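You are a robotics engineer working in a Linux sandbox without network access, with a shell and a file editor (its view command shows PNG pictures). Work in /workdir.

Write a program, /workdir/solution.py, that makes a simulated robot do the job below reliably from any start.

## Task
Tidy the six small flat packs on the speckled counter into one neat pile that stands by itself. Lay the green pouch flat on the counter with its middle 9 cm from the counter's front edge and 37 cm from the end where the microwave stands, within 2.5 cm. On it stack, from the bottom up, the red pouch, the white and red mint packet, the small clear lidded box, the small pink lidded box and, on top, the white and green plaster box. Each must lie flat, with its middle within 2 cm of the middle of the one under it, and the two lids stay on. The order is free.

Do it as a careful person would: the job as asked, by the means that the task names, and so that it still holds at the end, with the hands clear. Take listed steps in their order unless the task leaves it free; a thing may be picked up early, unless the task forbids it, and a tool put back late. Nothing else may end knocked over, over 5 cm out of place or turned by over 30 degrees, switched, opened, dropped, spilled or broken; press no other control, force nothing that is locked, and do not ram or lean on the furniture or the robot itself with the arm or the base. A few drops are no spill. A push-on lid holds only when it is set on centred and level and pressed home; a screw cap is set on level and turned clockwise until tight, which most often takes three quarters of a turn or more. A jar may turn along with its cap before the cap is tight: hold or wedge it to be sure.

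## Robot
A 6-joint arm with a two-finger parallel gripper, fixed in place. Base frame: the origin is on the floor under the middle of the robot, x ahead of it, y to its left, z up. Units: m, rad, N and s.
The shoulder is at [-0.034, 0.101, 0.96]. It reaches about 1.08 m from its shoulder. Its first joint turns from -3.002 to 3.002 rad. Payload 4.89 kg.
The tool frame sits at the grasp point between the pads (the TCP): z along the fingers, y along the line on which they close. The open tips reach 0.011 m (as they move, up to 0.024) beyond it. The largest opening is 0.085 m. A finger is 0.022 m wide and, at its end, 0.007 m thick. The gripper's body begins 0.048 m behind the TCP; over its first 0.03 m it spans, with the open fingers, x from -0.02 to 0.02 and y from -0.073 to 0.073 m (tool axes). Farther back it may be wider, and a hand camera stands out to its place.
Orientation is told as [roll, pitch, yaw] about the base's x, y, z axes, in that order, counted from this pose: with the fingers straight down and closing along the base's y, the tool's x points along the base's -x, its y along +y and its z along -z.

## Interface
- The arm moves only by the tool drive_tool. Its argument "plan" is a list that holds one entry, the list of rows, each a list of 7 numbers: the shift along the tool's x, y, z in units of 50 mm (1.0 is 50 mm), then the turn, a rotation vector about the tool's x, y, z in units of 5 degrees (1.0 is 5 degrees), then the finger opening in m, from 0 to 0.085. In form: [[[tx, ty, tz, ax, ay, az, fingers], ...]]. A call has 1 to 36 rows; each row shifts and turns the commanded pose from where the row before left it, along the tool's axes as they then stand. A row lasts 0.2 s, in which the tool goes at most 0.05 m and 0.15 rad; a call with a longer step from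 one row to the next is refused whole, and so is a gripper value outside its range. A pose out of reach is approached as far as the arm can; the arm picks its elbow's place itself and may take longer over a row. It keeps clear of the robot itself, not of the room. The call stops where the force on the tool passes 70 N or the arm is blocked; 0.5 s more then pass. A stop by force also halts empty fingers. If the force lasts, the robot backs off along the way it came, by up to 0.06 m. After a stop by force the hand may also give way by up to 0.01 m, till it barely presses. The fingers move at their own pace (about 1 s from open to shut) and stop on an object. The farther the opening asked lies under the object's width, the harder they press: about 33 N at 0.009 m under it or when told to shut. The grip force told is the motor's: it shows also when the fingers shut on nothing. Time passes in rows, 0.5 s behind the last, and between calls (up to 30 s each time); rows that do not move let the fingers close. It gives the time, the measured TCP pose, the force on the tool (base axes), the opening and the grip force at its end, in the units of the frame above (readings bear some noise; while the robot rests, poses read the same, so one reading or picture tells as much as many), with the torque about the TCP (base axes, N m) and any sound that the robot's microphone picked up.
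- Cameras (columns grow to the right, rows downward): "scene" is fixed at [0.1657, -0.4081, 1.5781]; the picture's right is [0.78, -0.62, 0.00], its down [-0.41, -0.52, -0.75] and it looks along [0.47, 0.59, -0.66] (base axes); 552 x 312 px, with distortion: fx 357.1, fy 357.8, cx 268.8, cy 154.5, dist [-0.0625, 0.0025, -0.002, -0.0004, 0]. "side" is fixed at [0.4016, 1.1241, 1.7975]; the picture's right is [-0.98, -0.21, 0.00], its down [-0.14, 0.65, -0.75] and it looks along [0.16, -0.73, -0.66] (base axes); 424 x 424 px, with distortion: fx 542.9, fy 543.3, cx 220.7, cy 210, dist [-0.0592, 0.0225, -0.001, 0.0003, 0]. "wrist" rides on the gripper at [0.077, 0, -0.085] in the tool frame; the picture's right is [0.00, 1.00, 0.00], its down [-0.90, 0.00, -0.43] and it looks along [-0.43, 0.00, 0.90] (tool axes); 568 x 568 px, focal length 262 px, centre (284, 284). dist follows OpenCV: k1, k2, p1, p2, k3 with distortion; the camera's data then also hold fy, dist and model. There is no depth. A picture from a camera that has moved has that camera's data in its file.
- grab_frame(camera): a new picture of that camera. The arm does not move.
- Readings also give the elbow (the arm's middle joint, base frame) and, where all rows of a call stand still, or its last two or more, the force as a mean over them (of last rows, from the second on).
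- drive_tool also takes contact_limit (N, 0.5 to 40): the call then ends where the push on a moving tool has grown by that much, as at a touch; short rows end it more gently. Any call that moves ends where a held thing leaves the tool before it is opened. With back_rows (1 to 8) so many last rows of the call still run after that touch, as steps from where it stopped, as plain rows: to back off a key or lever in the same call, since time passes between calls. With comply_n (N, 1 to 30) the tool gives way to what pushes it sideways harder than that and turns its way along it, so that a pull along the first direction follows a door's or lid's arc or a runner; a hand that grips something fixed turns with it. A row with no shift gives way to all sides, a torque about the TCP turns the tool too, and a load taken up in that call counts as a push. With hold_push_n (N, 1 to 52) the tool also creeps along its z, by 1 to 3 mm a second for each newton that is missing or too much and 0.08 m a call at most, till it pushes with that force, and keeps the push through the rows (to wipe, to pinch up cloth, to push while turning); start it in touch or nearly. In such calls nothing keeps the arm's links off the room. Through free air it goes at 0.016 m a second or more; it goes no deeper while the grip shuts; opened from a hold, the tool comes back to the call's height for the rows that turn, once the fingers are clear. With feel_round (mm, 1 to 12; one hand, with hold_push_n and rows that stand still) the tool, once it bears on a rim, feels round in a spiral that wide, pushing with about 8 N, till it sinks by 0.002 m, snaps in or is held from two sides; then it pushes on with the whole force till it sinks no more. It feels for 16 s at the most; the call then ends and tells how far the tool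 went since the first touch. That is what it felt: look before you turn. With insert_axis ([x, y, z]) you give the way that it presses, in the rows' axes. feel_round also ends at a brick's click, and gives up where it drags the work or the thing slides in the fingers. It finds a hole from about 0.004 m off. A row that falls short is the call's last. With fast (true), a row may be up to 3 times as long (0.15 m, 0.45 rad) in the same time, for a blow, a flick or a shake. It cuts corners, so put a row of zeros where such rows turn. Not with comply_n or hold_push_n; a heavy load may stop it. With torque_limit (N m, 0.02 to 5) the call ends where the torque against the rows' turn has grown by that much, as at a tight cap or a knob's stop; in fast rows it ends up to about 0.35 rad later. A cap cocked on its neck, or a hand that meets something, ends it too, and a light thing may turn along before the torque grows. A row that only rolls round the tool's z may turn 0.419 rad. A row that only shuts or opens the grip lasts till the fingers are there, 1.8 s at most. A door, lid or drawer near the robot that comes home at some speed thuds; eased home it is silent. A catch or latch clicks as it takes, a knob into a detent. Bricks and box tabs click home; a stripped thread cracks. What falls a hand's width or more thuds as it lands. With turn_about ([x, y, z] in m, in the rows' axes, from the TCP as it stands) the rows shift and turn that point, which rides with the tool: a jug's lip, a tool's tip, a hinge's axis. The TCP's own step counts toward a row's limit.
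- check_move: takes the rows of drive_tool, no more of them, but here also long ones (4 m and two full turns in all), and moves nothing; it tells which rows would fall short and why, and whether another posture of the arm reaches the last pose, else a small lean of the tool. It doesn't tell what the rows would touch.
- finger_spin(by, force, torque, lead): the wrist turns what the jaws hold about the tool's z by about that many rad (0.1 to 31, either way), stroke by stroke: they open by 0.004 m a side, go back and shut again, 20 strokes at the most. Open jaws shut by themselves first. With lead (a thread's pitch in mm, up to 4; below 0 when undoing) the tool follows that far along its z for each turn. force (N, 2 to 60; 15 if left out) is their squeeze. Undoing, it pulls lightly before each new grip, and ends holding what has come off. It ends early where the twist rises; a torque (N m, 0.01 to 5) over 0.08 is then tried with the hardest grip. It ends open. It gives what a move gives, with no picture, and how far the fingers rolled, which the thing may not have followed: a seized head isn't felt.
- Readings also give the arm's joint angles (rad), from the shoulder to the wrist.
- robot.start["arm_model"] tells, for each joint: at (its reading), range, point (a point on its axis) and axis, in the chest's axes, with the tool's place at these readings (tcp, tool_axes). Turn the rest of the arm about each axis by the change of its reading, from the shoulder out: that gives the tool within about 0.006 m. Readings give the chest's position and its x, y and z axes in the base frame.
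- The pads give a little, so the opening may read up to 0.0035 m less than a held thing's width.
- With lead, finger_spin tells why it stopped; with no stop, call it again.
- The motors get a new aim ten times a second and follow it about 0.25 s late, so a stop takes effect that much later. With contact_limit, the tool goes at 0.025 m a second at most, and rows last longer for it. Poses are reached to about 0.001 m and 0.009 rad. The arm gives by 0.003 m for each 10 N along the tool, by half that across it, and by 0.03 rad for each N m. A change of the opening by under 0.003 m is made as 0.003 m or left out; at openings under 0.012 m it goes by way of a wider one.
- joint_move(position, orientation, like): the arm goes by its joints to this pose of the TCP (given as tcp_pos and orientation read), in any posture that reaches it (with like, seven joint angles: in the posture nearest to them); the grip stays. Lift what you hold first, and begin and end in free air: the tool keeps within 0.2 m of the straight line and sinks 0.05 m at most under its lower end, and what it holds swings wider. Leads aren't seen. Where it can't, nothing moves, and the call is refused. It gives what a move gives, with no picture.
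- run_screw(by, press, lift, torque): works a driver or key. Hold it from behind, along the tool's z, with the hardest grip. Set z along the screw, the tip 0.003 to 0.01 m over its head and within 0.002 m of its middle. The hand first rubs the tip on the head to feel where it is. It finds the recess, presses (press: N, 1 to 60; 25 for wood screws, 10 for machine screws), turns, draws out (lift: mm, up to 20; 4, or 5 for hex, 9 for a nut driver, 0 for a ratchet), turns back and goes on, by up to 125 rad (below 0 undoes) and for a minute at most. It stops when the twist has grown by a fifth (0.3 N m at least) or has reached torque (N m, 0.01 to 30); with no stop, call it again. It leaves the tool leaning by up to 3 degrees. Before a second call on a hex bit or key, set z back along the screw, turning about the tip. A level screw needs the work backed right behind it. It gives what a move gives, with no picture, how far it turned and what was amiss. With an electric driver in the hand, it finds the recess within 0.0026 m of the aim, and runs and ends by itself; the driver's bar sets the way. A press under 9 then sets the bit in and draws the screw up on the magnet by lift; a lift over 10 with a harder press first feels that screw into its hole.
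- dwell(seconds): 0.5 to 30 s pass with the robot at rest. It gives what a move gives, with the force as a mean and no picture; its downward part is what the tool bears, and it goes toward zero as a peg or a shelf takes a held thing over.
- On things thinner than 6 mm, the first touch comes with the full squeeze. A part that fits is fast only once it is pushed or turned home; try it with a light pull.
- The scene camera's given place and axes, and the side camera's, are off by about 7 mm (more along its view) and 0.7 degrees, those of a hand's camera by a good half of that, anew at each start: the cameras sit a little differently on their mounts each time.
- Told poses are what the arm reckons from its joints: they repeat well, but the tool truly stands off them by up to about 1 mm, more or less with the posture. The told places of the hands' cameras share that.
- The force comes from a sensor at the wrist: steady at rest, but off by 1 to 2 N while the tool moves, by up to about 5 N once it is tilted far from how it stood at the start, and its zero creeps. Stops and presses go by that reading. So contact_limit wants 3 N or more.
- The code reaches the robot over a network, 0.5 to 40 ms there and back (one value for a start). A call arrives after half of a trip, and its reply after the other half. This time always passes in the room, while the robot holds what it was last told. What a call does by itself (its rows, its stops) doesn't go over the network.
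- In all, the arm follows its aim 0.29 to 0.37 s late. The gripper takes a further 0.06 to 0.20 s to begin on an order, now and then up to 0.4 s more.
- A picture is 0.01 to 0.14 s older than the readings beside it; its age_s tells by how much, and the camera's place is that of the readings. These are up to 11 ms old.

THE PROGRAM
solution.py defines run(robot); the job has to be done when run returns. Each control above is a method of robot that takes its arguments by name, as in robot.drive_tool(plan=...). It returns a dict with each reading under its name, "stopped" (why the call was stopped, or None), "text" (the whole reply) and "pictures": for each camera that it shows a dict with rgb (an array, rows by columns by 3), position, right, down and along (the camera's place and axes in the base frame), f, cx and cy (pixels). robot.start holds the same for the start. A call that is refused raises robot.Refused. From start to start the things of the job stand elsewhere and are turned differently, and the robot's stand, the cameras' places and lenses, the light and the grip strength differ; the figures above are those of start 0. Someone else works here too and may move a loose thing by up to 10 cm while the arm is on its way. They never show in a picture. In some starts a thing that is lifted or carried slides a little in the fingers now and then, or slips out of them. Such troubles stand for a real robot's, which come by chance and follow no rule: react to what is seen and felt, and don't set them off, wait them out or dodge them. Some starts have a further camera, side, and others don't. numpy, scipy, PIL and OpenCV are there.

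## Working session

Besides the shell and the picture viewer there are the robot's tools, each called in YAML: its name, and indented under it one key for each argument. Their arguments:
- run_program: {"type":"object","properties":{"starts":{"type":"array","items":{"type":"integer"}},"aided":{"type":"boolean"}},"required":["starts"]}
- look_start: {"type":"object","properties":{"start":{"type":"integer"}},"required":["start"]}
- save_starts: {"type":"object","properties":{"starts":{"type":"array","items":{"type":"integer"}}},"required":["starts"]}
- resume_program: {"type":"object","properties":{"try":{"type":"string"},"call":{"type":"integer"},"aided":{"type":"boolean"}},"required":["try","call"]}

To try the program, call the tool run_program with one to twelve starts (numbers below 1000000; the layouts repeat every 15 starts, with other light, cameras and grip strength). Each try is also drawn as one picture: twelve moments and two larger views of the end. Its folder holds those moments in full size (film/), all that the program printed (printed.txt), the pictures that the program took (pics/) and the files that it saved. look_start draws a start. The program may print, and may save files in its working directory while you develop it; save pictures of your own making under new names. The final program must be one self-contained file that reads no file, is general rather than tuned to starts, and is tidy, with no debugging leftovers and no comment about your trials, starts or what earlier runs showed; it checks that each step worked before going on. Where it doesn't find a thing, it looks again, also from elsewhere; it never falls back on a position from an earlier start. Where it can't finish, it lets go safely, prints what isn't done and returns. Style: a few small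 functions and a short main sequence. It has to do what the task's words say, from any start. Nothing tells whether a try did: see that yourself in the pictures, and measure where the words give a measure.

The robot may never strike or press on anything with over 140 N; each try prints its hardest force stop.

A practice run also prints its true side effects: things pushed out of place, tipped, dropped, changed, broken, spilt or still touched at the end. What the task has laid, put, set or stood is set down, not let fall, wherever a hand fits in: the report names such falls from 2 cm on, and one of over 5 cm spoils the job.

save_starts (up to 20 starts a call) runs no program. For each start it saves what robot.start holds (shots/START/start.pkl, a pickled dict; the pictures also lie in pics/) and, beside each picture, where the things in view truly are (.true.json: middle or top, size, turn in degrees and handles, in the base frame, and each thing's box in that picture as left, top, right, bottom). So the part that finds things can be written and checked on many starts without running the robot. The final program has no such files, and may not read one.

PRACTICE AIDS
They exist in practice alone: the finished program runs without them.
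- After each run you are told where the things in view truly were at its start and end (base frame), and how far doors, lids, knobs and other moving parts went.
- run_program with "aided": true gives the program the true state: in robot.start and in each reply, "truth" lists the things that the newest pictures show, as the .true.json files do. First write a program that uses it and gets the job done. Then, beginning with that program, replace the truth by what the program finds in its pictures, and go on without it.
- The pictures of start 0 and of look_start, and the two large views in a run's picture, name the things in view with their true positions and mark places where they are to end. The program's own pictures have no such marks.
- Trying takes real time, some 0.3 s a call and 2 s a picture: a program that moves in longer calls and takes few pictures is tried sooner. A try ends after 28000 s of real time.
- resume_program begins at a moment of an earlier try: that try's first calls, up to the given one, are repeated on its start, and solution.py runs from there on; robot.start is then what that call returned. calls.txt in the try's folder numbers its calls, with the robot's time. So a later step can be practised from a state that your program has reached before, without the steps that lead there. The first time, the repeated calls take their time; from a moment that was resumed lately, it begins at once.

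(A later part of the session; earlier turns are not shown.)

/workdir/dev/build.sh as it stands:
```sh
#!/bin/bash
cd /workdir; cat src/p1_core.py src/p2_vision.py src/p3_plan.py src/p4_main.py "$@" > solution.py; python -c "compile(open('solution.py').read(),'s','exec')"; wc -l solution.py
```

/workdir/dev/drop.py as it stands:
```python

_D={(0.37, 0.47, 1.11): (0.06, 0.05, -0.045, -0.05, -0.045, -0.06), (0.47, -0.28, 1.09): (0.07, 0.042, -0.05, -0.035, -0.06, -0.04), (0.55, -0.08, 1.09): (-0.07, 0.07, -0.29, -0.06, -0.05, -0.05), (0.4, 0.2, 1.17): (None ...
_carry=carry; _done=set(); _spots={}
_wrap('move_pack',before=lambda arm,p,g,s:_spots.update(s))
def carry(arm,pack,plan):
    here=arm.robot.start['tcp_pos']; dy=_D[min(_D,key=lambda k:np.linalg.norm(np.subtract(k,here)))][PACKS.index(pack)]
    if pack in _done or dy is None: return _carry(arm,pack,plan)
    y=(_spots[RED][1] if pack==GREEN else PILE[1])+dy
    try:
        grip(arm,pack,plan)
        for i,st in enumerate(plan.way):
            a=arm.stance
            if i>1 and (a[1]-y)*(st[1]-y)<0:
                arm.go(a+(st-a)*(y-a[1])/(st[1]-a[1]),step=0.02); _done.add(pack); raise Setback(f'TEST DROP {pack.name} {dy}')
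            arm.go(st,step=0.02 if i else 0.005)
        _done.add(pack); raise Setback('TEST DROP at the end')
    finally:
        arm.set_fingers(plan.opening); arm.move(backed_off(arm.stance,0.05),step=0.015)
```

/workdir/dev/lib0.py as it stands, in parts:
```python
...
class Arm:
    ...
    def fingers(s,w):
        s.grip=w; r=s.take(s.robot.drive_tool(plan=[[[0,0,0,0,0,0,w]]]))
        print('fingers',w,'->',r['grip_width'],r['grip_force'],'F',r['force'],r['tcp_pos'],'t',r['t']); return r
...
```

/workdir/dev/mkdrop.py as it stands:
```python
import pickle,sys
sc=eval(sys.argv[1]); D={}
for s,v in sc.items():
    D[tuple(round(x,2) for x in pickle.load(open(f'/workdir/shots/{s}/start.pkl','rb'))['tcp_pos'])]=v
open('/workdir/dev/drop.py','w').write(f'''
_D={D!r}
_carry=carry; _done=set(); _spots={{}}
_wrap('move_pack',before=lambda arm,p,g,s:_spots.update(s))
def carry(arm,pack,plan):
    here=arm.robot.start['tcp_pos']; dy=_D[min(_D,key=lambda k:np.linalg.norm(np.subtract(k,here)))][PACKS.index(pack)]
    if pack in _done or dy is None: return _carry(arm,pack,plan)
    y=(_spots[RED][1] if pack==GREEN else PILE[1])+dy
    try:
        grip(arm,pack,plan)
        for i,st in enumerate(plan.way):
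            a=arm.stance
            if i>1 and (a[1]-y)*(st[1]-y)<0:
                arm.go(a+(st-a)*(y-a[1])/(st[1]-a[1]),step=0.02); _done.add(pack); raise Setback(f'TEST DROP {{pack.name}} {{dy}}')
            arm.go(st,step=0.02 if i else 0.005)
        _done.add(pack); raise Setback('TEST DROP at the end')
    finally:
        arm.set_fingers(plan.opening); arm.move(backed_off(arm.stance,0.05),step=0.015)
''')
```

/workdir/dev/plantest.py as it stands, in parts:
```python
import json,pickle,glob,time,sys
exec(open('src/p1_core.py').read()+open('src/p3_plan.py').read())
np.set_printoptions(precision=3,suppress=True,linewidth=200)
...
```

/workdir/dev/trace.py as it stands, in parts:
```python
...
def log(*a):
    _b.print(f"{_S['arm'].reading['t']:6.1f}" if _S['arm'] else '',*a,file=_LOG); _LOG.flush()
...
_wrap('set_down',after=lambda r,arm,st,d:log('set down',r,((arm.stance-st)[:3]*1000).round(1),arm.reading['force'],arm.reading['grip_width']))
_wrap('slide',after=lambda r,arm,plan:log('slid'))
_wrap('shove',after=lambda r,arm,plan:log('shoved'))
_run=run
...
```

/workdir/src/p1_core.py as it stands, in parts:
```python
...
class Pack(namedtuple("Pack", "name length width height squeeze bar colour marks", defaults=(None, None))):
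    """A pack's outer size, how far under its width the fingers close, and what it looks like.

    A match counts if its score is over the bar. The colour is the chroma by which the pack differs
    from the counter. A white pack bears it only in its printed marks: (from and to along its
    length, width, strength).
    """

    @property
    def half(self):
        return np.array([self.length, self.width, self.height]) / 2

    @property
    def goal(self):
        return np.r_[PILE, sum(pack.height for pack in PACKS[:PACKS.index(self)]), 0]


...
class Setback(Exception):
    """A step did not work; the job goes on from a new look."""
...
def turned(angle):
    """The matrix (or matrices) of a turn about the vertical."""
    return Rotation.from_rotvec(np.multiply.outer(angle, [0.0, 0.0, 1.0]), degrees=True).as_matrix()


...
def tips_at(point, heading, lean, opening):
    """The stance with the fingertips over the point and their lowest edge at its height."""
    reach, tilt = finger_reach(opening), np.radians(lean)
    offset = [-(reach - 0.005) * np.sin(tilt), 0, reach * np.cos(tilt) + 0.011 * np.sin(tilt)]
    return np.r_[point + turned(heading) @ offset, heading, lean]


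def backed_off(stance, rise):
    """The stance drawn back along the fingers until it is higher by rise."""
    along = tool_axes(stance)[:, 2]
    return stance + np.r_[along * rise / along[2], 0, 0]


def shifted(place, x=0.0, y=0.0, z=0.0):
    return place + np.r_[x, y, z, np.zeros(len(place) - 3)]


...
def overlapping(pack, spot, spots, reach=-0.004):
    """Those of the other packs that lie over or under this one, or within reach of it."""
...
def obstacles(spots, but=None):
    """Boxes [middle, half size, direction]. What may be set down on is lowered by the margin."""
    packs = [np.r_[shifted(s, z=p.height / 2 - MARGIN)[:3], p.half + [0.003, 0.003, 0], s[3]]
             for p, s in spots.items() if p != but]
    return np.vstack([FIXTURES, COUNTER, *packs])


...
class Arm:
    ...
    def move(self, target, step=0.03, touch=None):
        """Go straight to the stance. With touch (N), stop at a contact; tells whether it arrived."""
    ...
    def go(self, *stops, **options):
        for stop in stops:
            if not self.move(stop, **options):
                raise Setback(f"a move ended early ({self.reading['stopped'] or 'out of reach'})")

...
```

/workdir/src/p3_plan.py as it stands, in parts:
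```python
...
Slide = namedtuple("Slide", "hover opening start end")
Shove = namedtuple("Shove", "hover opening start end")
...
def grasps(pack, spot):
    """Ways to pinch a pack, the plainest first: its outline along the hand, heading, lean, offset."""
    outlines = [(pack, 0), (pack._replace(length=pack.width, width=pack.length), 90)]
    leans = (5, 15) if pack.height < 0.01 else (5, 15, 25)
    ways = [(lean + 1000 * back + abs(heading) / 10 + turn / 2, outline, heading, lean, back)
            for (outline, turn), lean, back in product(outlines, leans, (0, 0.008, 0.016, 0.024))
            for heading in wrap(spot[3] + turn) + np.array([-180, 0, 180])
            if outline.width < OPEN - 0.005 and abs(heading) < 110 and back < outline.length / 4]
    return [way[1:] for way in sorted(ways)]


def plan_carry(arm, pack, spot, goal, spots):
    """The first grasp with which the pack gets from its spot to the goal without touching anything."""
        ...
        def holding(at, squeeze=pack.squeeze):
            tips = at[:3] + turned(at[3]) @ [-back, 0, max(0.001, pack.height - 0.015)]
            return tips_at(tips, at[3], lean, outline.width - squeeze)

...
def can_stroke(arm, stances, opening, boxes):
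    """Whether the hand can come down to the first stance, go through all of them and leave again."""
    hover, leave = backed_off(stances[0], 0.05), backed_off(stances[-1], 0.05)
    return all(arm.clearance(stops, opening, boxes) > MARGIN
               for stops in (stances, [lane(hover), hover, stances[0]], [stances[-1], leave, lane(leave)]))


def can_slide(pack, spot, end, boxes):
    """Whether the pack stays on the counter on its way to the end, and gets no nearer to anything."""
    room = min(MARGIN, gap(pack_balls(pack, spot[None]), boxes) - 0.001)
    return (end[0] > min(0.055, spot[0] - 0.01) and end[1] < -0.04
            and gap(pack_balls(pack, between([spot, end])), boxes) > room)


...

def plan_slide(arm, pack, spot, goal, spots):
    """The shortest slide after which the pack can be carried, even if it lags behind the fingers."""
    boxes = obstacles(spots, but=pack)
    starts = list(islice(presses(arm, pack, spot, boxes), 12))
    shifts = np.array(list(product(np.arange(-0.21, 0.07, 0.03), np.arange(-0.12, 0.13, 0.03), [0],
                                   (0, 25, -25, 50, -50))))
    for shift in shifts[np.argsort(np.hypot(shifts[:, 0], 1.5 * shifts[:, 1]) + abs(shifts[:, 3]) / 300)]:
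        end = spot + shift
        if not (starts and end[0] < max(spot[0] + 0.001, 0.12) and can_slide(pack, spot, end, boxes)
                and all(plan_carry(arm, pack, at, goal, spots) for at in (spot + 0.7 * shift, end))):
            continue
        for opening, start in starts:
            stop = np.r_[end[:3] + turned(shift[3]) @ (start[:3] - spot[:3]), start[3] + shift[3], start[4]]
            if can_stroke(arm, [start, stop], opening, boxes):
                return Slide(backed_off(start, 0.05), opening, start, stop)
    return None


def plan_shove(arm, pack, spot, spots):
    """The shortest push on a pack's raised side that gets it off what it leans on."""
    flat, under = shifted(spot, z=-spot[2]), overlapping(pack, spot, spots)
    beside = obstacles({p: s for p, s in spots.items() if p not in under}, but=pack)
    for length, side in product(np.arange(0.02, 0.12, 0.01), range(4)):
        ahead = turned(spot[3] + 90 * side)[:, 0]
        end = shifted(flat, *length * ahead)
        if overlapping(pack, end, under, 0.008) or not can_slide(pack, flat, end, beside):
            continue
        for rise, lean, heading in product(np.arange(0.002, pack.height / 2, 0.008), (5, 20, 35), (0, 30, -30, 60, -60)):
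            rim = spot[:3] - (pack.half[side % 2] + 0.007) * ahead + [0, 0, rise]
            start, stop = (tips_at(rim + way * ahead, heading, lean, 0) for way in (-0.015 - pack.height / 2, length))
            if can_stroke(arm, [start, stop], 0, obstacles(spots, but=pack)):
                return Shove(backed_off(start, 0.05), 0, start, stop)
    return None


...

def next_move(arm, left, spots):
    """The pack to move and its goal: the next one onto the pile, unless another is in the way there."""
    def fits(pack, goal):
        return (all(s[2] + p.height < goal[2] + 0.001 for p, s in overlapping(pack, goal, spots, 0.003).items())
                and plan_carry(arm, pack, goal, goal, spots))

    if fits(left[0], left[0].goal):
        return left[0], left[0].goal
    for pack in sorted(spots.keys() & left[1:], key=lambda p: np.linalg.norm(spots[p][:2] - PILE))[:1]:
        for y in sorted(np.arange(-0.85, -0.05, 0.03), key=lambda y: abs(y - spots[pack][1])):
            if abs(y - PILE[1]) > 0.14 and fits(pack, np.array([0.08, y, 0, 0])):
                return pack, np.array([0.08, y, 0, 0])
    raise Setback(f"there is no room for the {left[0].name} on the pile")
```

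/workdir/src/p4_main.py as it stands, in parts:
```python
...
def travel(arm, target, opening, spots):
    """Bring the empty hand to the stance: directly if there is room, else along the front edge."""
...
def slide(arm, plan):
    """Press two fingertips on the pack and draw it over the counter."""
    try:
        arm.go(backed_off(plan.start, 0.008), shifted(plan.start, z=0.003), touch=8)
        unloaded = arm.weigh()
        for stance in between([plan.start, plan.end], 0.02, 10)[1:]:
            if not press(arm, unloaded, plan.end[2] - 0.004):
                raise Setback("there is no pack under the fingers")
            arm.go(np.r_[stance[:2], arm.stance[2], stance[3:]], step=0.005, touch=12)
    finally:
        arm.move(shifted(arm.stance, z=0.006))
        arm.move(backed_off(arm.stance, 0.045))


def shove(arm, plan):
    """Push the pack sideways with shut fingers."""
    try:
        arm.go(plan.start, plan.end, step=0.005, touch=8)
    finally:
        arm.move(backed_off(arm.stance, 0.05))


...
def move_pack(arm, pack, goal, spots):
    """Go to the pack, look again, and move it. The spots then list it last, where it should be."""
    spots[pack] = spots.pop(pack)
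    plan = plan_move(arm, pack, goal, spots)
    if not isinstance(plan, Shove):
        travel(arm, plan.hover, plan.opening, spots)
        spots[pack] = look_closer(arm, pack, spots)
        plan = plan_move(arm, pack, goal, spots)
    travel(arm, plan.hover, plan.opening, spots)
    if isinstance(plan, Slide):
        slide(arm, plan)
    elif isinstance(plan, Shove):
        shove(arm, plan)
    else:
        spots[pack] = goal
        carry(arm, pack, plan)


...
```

```bash
cd /workdir && grep -l "left the tool" runs/013*/printed.txt runs/015*/printed.txt; python - <<'EOF'
def sub(f,a,b,n=1):
    s=open(f).read(); assert s.count(a)==n,(f,a,s.count(a)); open(f,'w').write(s.replace(a,b))
f='src/p3_plan.py'
sub(f,'pack.height - 0.015','pack.height - 0.017')
s=open(f).read(); i=s.index('def plan_shove'); j=s.index('def next_move')
s=s[:i]+'''def plan_shove(arm, pack, spots):
    """The shortest push on a pack's raised side that gets it off what it leans on."""
    spot = spots[pack] * [1, 1, 0, 1]
    under = overlapping(pack, spot, spots, 0.004)
    beside = obstacles({p: s for p, s in spots.items() if p not in under}, but=pack)
    levels = sorted(s[2] + p.height + 0.002 for p, s in spots.items() if p != pack)
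    for length, side in product(np.arange(0.02, 0.12, 0.01), range(4)):
        ahead = turned(spot[3] + 90 * side)[:, 0]
        end = shifted(spot, *length * ahead)
        if overlapping(pack, end, under, 0.008) or not can_slide(pack, spot, end, beside):
            continue
        for level, lean, heading in product(levels, (5, 20, 35), (0, 30, -30, 60, -60)):
            rim = spot[:3] - (pack.half[side % 2] + 0.007) * ahead + [0, 0, level]
            start, stop = (tips_at(rim + way * ahead, heading, lean, 0) for way in (-0.015 - pack.height / 2, length))
            if can_stroke(arm, [start, stop], 0, obstacles(spots, but=pack)):
                return Shove(backed_off(start, 0.05), 0, start, stop)
    raise Setback(f"there is no way to get the {pack.name} to lie flat")


def lies_flat(pack, spots):
    """Whether the pack lies on the counter, or with its middle on the highest pack under it."""
    spot = spots[pack]
    return spot[2] == 0 or any(
        s[2] + p.height > spot[2] - 0.001 and (abs((spot - s)[:3] @ turned(s[3])) < p.half + pack.height / 4)[:2].all()
        for p, s in overlapping(pack, spot, spots).items())


def plan_move(arm, pack, goal, spots):
    """Carry the pack to the goal or, where the fingers cannot take it, bring it to where they can."""
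    spot, flat = spots[pack], lies_flat(pack, spots)
    if flat or pack.thin:
        plan = plan_carry(arm, pack, spot * [1, 1, flat, 1], goal, spots)
        if plan:
            return plan
    return plan_shove(arm, pack, spots) if spot[2] else plan_slide(arm, pack, goal, spots)


'''+s[j:]
s=s.replace('''def plan_slide(arm, pack, spot, goal, spots):
    """The shortest slide after which the pack can be carried, even if it lags behind the fingers."""
    boxes = obstacles(spots, but=pack)
''','''def plan_slide(arm, pack, goal, spots):
    """The shortest slide after which the pack can be carried, even if it lags behind the fingers."""
    spot, boxes = spots[pack], obstacles(spots, but=pack)
''').replace('''                return Slide(backed_off(start, 0.05), opening, start, stop)
    return None
''','''                return Slide(backed_off(start, 0.05), opening, start, stop)
    raise Setback(f"there is no way to take the {pack.name}")
''').replace("(5, 15) if pack.height < 0.01 else","(5, 15) if pack.thin else")
open(f,'w').write(s)
sub('src/p1_core.py','''    @property
    def goal(self):''','''    @property
    def thin(self):
        return self.height < 0.01

    @property
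    def goal(self):''')
f='src/p4_main.py'
sub(f,'''    """Press two fingertips on the pack and draw it over the counter."""
    try:
        arm.go(backed_off(plan.start, 0.008), shifted(plan.start, z=0.003), touch=8)
''','''    """Press two fingertips on the pack and draw it over the counter; False if it is felt too high."""
    try:
        if not all(arm.move(stance, touch=6) for stance in (backed_off(plan.start, 0.008), shifted(plan.start, z=0.003))):
            return False
''')
sub(f,'''step=0.005, touch=12)
''','''step=0.005, touch=12)
        return True
''')
sub(f,'''    if isinstance(plan, Slide):
        slide(arm, plan)
    elif isinstance(plan, Shove):
        shove(arm, plan)
    else:
''','''    if isinstance(plan, Slide) and not slide(arm, plan):
        plan = plan_shove(arm, pack, spots)
        travel(arm, plan.hover, plan.opening, spots)
    if isinstance(plan, Shove):
        shove(arm, plan)
    elif isinstance(plan, Carry):
''')
sub('dev/trace.py',"log('slid')","log('slid',r)")
sub('dev/trace.py',"log('shoved')","log('shoved',plan.start,plan.end-plan.start)")
EOF
(timeout 550 python dev/mc.py drop 0 > /tmp/a0 2>&1 & timeout 550 python dev/mc.py drop 1 > /tmp/a1 2>&1; wait); cat /tmp/a0 /tmp/a1 | cut -c1-170;  python dev/plantest.py | grep -c Slide
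```

```text
runs/013_start0/printed.txt
runs/013_start10/printed.txt
runs/013_start4/printed.txt
runs/015_start31/printed.txt
runs/015_start35/printed.txt
2 mint packet [ 0.09  -0.457  0.018  0.   ] ['Shove0.09', 'Carry'] 0
2 mint packet [ 0.09  -0.442  0.018  0.   ] ['Shove0.10', 'Carry'] 0
2 mint packet [ 0.09  -0.428  0.018  0.   ] ['FAIL there is no way to get the mint packet to lie flat[ 0.09  -0.428  0.018  0.   ]'] 0
2 mint packet [ 0.09  -0.413  0.018  0.   ] ['FAIL there is no way to get the mint packet to lie flat[ 0.09  -0.413  0.018  0.   ]'] 0
2 clear box [ 0.083 -0.486  0.018  0.   ] ['Shove0.07', 'Carry'] 0
2 clear box [ 0.084 -0.471  0.018  0.   ] ['Shove0.08', 'Carry'] 0
2 clear box [ 0.085 -0.457  0.018  0.   ] ['Shove0.10', 'Carry'] 0
2 clear box [ 0.086 -0.428  0.022  0.   ] ['FAIL there is no way to get the clear box to lie flat[ 0.086 -0.428  0.022  0.   ]'] 0
2 clear box [ 0.087 -0.413  0.022  0.   ] ['FAIL there is no way to get the clear box to lie flat[ 0.087 -0.413  0.022  0.   ]'] 0
2 pink box [ 0.084 -0.471  0.018  0.   ] ['Shove0.08', 'Carry'] 0
2 pink box [ 0.085 -0.457  0.018  0.   ] ['Shove0.09', 'Carry'] 0
2 pink box [ 0.086 -0.442  0.018  0.   ] ['Shove0.11', 'Carry'] 0
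2 pink box [ 0.086 -0.428  0.058  0.   ] ['FAIL there is no way to get the pink box to lie flat[ 0.086 -0.428  0.058  0.   ]'] 0
Counter({'Carry': 326, 'Shove Slide Carry': 95, 'Slide Carry': 77, 'Shove Carry': 23, 'FAIL ': 5})
5 mint packet [ 0.118 -0.713  0.036  0.   ] ['Shove0.07', 'Carry'] 0
5 mint packet [ 0.104 -0.713  0.036  0.   ] ['Shove0.09', 'Carry'] 0
5 mint packet [ 0.09  -0.713  0.036  0.   ] ['Shove0.10', 'Carry'] 0
5 mint packet [ 0.09  -0.713  0.036  0.   ] ['Shove0.10', 'Carry'] 0
Counter({'Carry': 297, 'Shove Slide Carry': 90, 'Slide Carry': 75, 'Shove Carry': 6})
25
```

```bash
cd /workdir && python dev/mkdrop.py "{0:(None,0.072,-0.062,-0.07,-0.075,-0.06),8:(None,None,None,-0.035,None,-0.04),5:(None,None,-0.33,-0.06,-0.062,-0.05),11:(None,None,-0.04,-0.043,None,-0.045)}" && dev/build.sh dev/trace.py dev/drop.py
```

```text
977 solution.py
```

run_program:
  starts: [0,8,5,11]
  aided: true

```text
start 0: the program ran to its end; ended at 2115 s after 985 calls; force stops 0; side effects: plaster box tipped; plaster box was dropped, not set down; picture: runs/019_start0/film.png
truly, at the start (base frame, m): kelp pouch middle [0.661, 0.512, 0.853], turned 180.0 degrees; chilli pouch middle [0.653, 0.357, 0.853], turned 180.0 degrees; mint packet middle [0.596, 0.11, 0.854], turned 90.0 degrees; food box middle [0.62, -0.07, 0.864], turned 180.0 degrees; food box middle [0.62, -0.2, 0.861], turned 180.0 degrees; food box lid middle [0.62, -0.07, 0.882], turned 180.0 degrees; plaster box middle [0.741, 0.013, 0.859], turned 45.0 degrees; food box lid middle [0.62, -0.2, 0.876], turned 180.0 degrees; microwave door middle [0.746, 0.386, 1.001], turned to 0.0 degrees (shut 0.0, open 100.0)
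truly, at the end (base frame, m): kelp pouch middle [0.628, 0.228, 0.853], turned -90.0 degrees; chilli pouch middle [0.63, 0.231, 0.86], turned -90.0 degrees; mint packet middle [0.629, 0.231, 0.868], turned 91.0 degrees; food box middle [0.63, 0.233, 0.886], turned -176.0 degrees; food box middle [0.627, 0.229, 0.919], turned 180.0 degrees; food box lid middle [0.63, 0.233, 0.904], turned -176.0 degrees; plaster box middle [0.647, 0.1, 0.859], turned 15.0 degrees; food box lid middle [0.627, 0.229, 0.934], turned 180.0 degrees; microwave door middle [0.746, 0.386, 1.001], turned to 0.0 degrees (shut 0.0, open 100.0); counter first drawer middle [0.745, 0.45, 0.724], slid to 0.0 (shut 0.0, open 0.37); microwave turntable middle [0.927, 0.377, 0.898], turned to 0.0 degrees (shut 0.0, open 90.0); microwave time dial middle [0.721, 0.141, 1.007], turned to -0.0 degrees (shut 0.0, open 330.0); microwave stop button middle [0.73, 0.163, 0.899], slid to -0.0 (shut 0.0, open 0.002); kimchi fridge dial middle [0.512, 0.75, 0.74], turned to 0.0 degrees (shut 0.0, open 90.0); microwave start button middle [0.73, 0.119, 0.899], slid to -0.0 (shut 0.0, open 0.002)
truly, parts that move: microwave door turns from 0 (shut) to 100 (open) degrees: 0 at the start, 0 to 0 on the way, 0 at the end; microwave time dial turns from 0 (shut) to 330 (open) degrees: -0 at the start, -0 to -0 on the way, -0 at the end; microwave stop button slides from 0 (shut) to 2 (open) mm: -0 at the start, -0 to -0 on the way, -0 at the end; microwave turntable turns from 0 (shut) to 90 (open) degrees: 0 at the start, 0 to 0 on the way, 0 at the end; counter first drawer slides from 0 (shut) to 370 (open) mm: 0 at the start, 0 to 0 on the way, 0 at the end; microwave start button slides from 0 (shut) to 2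 (open) mm: -0 at the start, -0 to -0 on the way, -0 at the end; kimchi fridge dial turns from 0 (shut) to 90 (open) degrees: 0 at the start, 0 to 0 on the way, 0 at the end; counter second drawer slides from 0 (shut) to 370 (open) mm: 0 at the start, 0 to 0 on the way, 0 at the end
Looking again: there is no pack under the fingers
Looking again: TEST DROP red pouch 0.072
Looking again: TEST DROP mint packet -0.062
Looking again: TEST DROP clear box -0.07
Looking again: a move ended early (stopped in row 7: the force on the tool changed by as much as was asked; the commanded pose now lies on the row's line, as far along as the tool got)
Looking again: TEST DROP pink box -0.075
Looking again: TEST DROP plaster box -0.06
Looking again: the plaster box is not in view
Looking again: the plaster box is not in view
Looking again: the plaster box is not in view
Looking again: the plaster box is not in view
Looking again: the plaster box is not in view
Looking again: the plaster box is not in view
Looking again: the plaster box is not in view
Looking again: the plaster box is not in view
Looking again: the plaster box is not in view
Looking again: the plaster box is not in view
Looking again: the plaster box is not in view
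Looking again: a move ended early (out of reach)
Looking again: the plaster box is not in view
Not done. Still to be stacked: plaster box

start 8: the program ran to its end; ended at 1272 s after 712 calls; force stops 0; side effects: none; picture: runs/019_start8/film.png
truly, at the start (base frame, m): kelp pouch middle [0.707, 0.547, 0.853], turned -180.0 degrees; kitchen counter top [0.688, -0.6, 0.85], turned -90.0 degrees; chilli pouch middle [0.675, 0.395, 0.853], turned -180.0 degrees; mint packet middle [0.649, 0.061, 0.854], turned 90.0 degrees; food box middle [0.67, -0.07, 0.864], turned -180.0 degrees; food box middle [0.67, -0.2, 0.861], turned -180.0 degrees; food box lid middle [0.67, -0.07, 0.882], turned -180.0 degrees; plaster box middle [0.828, -0.009, 0.859], turned 79.0 degrees; food box lid middle [0.67, -0.2, 0.876], turned -180.0 degrees; toaster cancel button middle [0.653, -0.355, 0.888], slid to -0.0 (shut 0.0, open 0.002); toaster lever middle [0.759, -0.385, 0.976], slid to -0.0 (shut 0.0, open 0.076); toaster middle [0.79, -0.385, 0.945], turned -90.0 degrees; air fryer timer dial middle [0.866, -0.185, 1.08], turned to 0.0 degrees (shut 0.0, open 270.0); plate middle [0.698, -0.56, 0.861], turned 90.0 degrees; air fryer temperature dial middle [0.866, -0.095, 1.08], turned to 0.0 degrees (shut 0.0, open 270.0)
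truly, at the end (base frame, m): kelp pouch middle [0.679, 0.229, 0.853], turned -90.0 degrees; kitchen counter top [0.688, -0.6, 0.85], turned -90.0 degrees; chilli pouch middle [0.679, 0.23, 0.86], turned -90.0 degrees; mint packet middle [0.68, 0.232, 0.868], turned 90.0 degrees; food box middle [0.687, 0.132, 0.864], turned -179.0 degrees; food box lid middle [0.687, 0.132, 0.882], turned -179.0 degrees; plaster box middle [0.828, -0.009, 0.859], turned 79.0 degrees; food box lid middle [0.67, -0.2, 0.876], turned -180.0 degrees; microwave time dial middle [0.771, 0.142, 1.007], turned to -0.0 degrees (shut 0.0, open 330.0); microwave stop button middle [0.78, 0.164, 0.899], slid to -0.0 (shut 0.0, open 0.002); microwave start button middle [0.78, 0.12, 0.899], slid to -0.0 (shut 0.0, open 0.002); counter second drawer middle [0.795, 0.15, 0.724], slid to 0.0 (shut 0.0, open 0.37); microwave door middle [0.796, 0.386, 1.001], turned to 0.0 degrees (shut 0.0, open 100.0); air fryer temperature dial middle [0.866, -0.095, 1.08], turned to 0.0 degrees (shut 0.0, open 270.0); air fryer basket middle [0.936, -0.14, 0.938], slid to 0.0 (shut 0.0, open 0.195); microwave turntable middle [0.976, 0.378, 0.898], turned to 0.0 degrees (shut 0.0, open 90.0)
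truly, parts that move: toaster cancel button slides from 0 (shut) to 2 (open) mm: -0 at the start, -0 to -0 on the way, -0 at the end; toaster lever slides from 0 (shut) to 76 (open) mm: -0 at the start, -0 to -0 on the way, -0 at the end; air fryer timer dial turns from 0 (shut) to 270 (open) degrees: 0 at the start, 0 to 0 on the way, 0 at the end; air fryer temperature dial turns from 0 (shut) to 270 (open) degrees: 0 at the start, 0 to 0 on the way, 0 at the end; toaster browning dial turns from 0 (shut) to 250 (open) degrees: 100 at the start, 100 to 100 on the way, 100 at the end; air fryer basket slides from 0 (shut) to 195 (open) mm: 0 at the start, 0 to 0 on the way, 0 at the end; microwave time dial turns from 0 (shut) to 330 (open) degrees: -0 at the start, -0 to -0 on the way, -0 at the end; microwave start button slides from 0 (shut) to 2 (open) mm: -0 at the start, -0 to -0 on the way, -0 at the end
 as far along as the tool got)
Looking again: a move ended early (stopped in row 7: the force on the tool changed by as much as was asked; the commanded pose now lies on the row's line, as far along as the tool got)
Looking again: a move ended early (stopped in row 7: the force on the tool changed by as much as was asked; the commanded pose now lies on the row's line, as far along as the tool got)
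Looking again: a move ended early (stopped in row 7: the force on the tool changed by as much as was asked; the commanded pose now lies on the row's line, as far along as the tool got)
Looking again: a move ended early (stopped in row 7: the force on the tool changed by as much as was asked; the commanded pose now lies on the row's line, as far along as the tool got)
Looking again: a move ended early (stopped in row 7: the force on the tool changed by as much as was asked; the commanded pose now lies on the row's line, as far along as the tool got)
Looking again: a move ended early (stopped in row 7: the force on the tool changed by as much as was asked; the commanded pose now lies on the row's line, as far along as the tool got)
Looking again: a move ended early (stopped in row 7: the force on the tool changed by as much as was asked; the commanded pose now lies on the row's line, as far along as the tool got)
Looking again: a move ended early (stopped in row 7: the force on the tool changed by as much as was asked; the commanded pose now lies on the row's line, as far along as the tool got)
Looking again: a move ended early (stopped in row 7: the force on the tool changed by as much as was asked; the commanded pose now lies on the row's line, as far along as the tool got)
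Looking again: a move ended early (stopped in row 6: the force on the tool changed by as much as was asked; the commanded pose now lies on the row's line, as far along as the tool got)
Looking again: a move ended early (stopped in row 6: the force on the tool changed by as much as was asked; the commanded pose now lies on the row's line, as far along as the tool got)
Looking again: a move ended early (stopped in row 7: the force on the tool changed by as much as was asked; the commanded pose now lies on the row's line, as far along as the tool got)
Looking again: a move ended early (stopped in row 7: the force on the tool changed by as much as was asked; the commanded pose now lies on the row's line, as far along as the tool got)
Not done. Still to be stacked: clear box, pink box, plaster box

start 5: the program ran to its end; ended at 1475 s after 899 calls; force stops 0; side effects: box pink tipped; picture: runs/019_start5/film.png
truly, at the start (base frame, m): kelp pouch middle [0.72, 0.495, 0.853], turned -180.0 degrees; chilli pouch middle [0.747, 0.356, 0.853], turned -180.0 degrees; mint packet middle [0.826, -0.163, 0.854], turned 90.0 degrees; food box middle [0.72, -0.12, 0.864], turned -180.0 degrees; food box middle [0.72, -0.25, 0.861], turned -180.0 degrees; food box lid middle [0.72, -0.12, 0.882], turned -180.0 degrees; plaster box middle [0.877, -0.053, 0.859], turned -27.0 degrees; food box lid middle [0.72, -0.25, 0.876], turned -180.0 degrees; microwave time dial middle [0.821, 0.092, 1.007], turned to -0.0 degrees (shut 0.0, open 330.0); microwave start button middle [0.83, 0.07, 0.899], slid to -0.0 (shut 0.0, open 0.002); air fryer temperature dial middle [0.916, -0.145, 1.08], turned to 0.0 degrees (shut 0.0, open 270.0); microwave stop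 button middle [0.83, 0.114, 0.899], slid to -0.0 (shut 0.0, open 0.002); air fryer timer dial middle [0.916, -0.235, 1.08], turned to 0.0 degrees (shut 0.0, open 270.0); toaster cancel button middle [0.703, -0.405, 0.888], slid to -0.0 (shut 0.0, open 0.002); toaster lever middle [0.809, -0.435, 0.976], slid to -0.0 (shut 0.0, open 0.076)
truly, at the end (base frame, m): 
truly, parts that move: microwave time dial turns from 0 (shut) to 330 (open) degrees: -0 at the start, -0 to -0 on the way, -0 at the end; microwave start button slides from 0 (shut) to 2 (open) mm: -0 at the start, -0 to -0 on the way, -0 at the end; air fryer temperature dial turns from 0 (shut) to 270 (open) degrees: 0 at the start, 0 to 0 on the way, 0 at the end; microwave stop button slides from 0 (shut) to 2 (open) mm: -0 at the start, -0 to -0 on the way, -0 at the end; air fryer timer dial turns from 0 (shut) to 270 (open) degrees: 0 at the start, 0 to 0 on the way, 0 at the end; toaster cancel button slides from 0 (shut) to 2 (open) mm: -0 at the start, -0 to -0 on the way, -0 at the end; toaster lever slides from 0 (shut) to 76 (open) mm: -0 at the start, -0 to -0 on the way, -0 at the end; air fryer basket slides from 0 (shut) to 195 (open) mm: 0 at the start, 0 to 0 on the way, 0 at the end
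Looking again: the green pouch is no longer where it was
Looking again: TEST DROP mint packet -0.33
Looking again: TEST DROP clear box -0.06
Looking again: a move ended early (stopped in row 8: the force on the tool changed by as much as was asked; the commanded pose now lies on the row's line, as far along as the tool got)
Looking again: a move ended early (stopped in row 7: the force on the tool changed by as much as was asked; the commanded pose now lies on the row's line, as far along as the tool got)
Looking again: a move ended early (stopped in row 7: the force on the tool changed by as much as was asked; the commanded pose now lies on the row's line, as far along as the tool got)
Looking again: TEST DROP pink box -0.062
Looking again: the fingers did not get hold of the pink box
Looking again: the fingers did not get hold of the pink box
Looking again: the fingers did not get hold of the pink box
Looking again: the fingers did not get hold of the pink box
Looking again: the fingers did not get hold of the pink box
Looking again: the fingers did not get hold of the pink box
Looking again: the fingers did not get hold of the pink box
Looking again: the fingers did not get hold of the pink box
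Looking again: the fingers did not get hold of the pink box
Looking again: the fingers did not get hold of the pink box
Looking again: the fingers did not get hold of the pink box
Looking again: the fingers did not get hold of the pink box
Looking again: the fingers did not get hold of the pink box
Looking again: the fingers did not get hold of the pink box
Looking again: the fingers did not get hold of the pink box
Looking again: the fingers did not get hold of the pink box
Looking again: the fingers did not get hold of the pink box
Looking again: the fingers did not get hold of the pink box
Not done. Still to be stacked: pink box, plaster box

start 11: the program ran to its end; ended at 2123 s after 900 calls; force stops 0; side effects: plaster box tipped; plaster box was dropped, not set down; picture: runs/019_start11/film.png
truly, at the start (base frame, m): kelp pouch middle [0.662, 0.553, 0.853], turned 180.0 degrees; chilli pouch middle [0.646, 0.417, 0.853], turned 180.0 degrees; mint packet middle [0.645, 0.099, 0.854], turned 90.0 degrees; food box middle [0.67, -0.07, 0.864], turned 180.0 degrees; food box middle [0.67, -0.2, 0.861], turned 180.0 degrees; food box lid middle [0.67, -0.07, 0.882], turned 180.0 degrees; plaster box middle [0.805, 0.024, 0.859], turned -74.0 degrees; food box lid middle [0.67, -0.2, 0.876], turned 180.0 degrees; microwave time dial middle [0.771, 0.141, 1.007], turned to -0.0 degrees (shut 0.0, open 330.0)
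truly, at the end (base frame, m): kelp pouch middle [0.678, 0.23, 0.853], turned -90.0 degrees; chilli pouch middle [0.68, 0.231, 0.86], turned -90.0 degrees; mint packet middle [0.679, 0.232, 0.868], turned 90.0 degrees; food box middle [0.678, 0.231, 0.886], turned 179.0 degrees; food box middle [0.678, 0.231, 0.919], turned 180.0 degrees; food box lid middle [0.678, 0.231, 0.904], turned 179.0 degrees; plaster box middle [0.677, 0.147, 0.859], turned 90.0 degrees; food box lid middle [0.678, 0.231, 0.934], turned 180.0 degrees; air fryer timer dial middle [0.866, -0.185, 1.08], turned to 0.0 degrees (shut 0.0, open 270.0); air fryer temperature dial middle [0.866, -0.095, 1.08], turned to 0.0 degrees (shut 0.0, open 270.0); toaster cancel button middle [0.653, -0.355, 0.888], slid to -0.0 (shut 0.0, open 0.002); toaster lever middle [0.759, -0.385, 0.976], slid to -0.0 (shut 0.0, open 0.076); toaster middle [0.79, -0.385, 0.945], turned -90.0 degrees; toaster browning dial middle [0.65, -0.415, 0.888], turned to 100.0 degrees (shut 0.0, open 250.0); air fryer basket middle [0.935, -0.14, 0.938], slid to 0.0 (shut 0.0, open 0.195); microwave time dial middle [0.771, 0.141, 1.007], turned to -0.0 degrees (shut 0.0, open 330.0)
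truly, parts that move: microwave time dial turns from 0 (shut) to 330 (open) degrees: -0 at the start, -0 to -0 on the way, -0 at the end; microwave door turns from 0 (shut) to 100 (open) degrees: 0 at the start, 0 to 0 on the way, 0 at the end; microwave stop button slides from 0 (shut) to 2 (open) mm: -0 at the start, -0 to -0 on the way, -0 at the end; microwave turntable turns from 0 (shut) to 90 (open) degrees: 0 at the start, 0 to 0 on the way, 0 at the end; counter first drawer slides from 0 (shut) to 370 (open) mm: 0 at the start, 0 to 0 on the way, 0 at the end; microwave start button slides from 0 (shut) to 2 (open) mm: -0 at the start, -0 to -0 on the way, -0 at the end; kimchi fridge dial turns from 0 (shut) to 90 (open) degrees: 0 at the start, 0 to 0 on the way, 0 at the end; counter second drawer slides from 0 (shut) to 370 (open) mm: 0 at the start, 0 to 0 on the way, 0 at the end
Looking again: TEST DROP mint packet -0.04
Looking again: TEST DROP clear box -0.043
Looking again: a move ended early (stopped in row 7: the force on the tool changed by as much as was asked; the commanded pose now lies on the row's line, as far along as the tool got)
Looking again: TEST DROP plaster box -0.045
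Looking again: the plaster box is not in view
Looking again: the plaster box is not in view
Looking again: the plaster box is not in view
Looking again: the plaster box is not in view
Looking again: the plaster box is not in view
Looking again: the plaster box is not in view
Looking again: the plaster box is not in view
Looking again: the plaster box is not in view
Looking again: the plaster box is not in view
Looking again: the plaster box is not in view
Looking again: the plaster box is not in view
Looking again: a move ended early (out of reach)
Looking again: the plaster box is not in view
Looking again: a move ended early (out of reach)
Looking again: the plaster box is not in view
Looking again: a move ended early (out of reach)
Looking again: the plaster box is not in view
Looking again: a move ended early (out of reach)
Not done. Still to be stacked: plaster box
```

```bash
cd /workdir; ls; ls src dev runs | head -120; wc -l src/*
```

```text
dev
dump.py
pics
runs
shots
solution.py
src
start0
v
dev:
build.sh
c0.npy
cal0.py
data.py
drop.py
e1.py
e2.py
e3.py
good1.py
h.py
hand.py
lib0.py
m1.py
m2.py
mc.py
mkdrop.py
mounts.pkl
ov.py
ov2.py
plantest.py
probe.py
sheet.py
t1.py
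t10.py
t11.py
t12.py
t13.py
t14.py
t15.py
t16.py
t17.py
t18.py
t19.py
t2.py
t20.py
t3.py
t4.py
t5.py
t6.py
t7.py
t8.py
t9.py
trace.py

runs:
002_start0
003_start0
004_start13
005_start1
006_start4
007_start1
008_start4
009_start1
010_start4
011_start0
011_start2
011_start3
011_start4
011_start5
011_start6
012_start10
012_start11
012_start12
012_start13
012_start14
012_start16
012_start7
012_start8
012_start9
013_start0
013_start10
013_start4
013_start7
014_start0
014_start3
014_start4
014_start8
015_start31
015_start32
015_start33
015_start35
016_start0
016_start3
016_start4
016_start8
017_start3
017_start4
018_start0
018_start11
018_start5
018_start8
019_start0
019_start11
019_start5
019_start8

src:
p1_core.py
p2_vision.py
p3_plan.py
p4_main.py
  283 src/p1_core.py
  251 src/p2_vision.py
  155 src/p3_plan.py
  201 src/p4_main.py
  890 total
```

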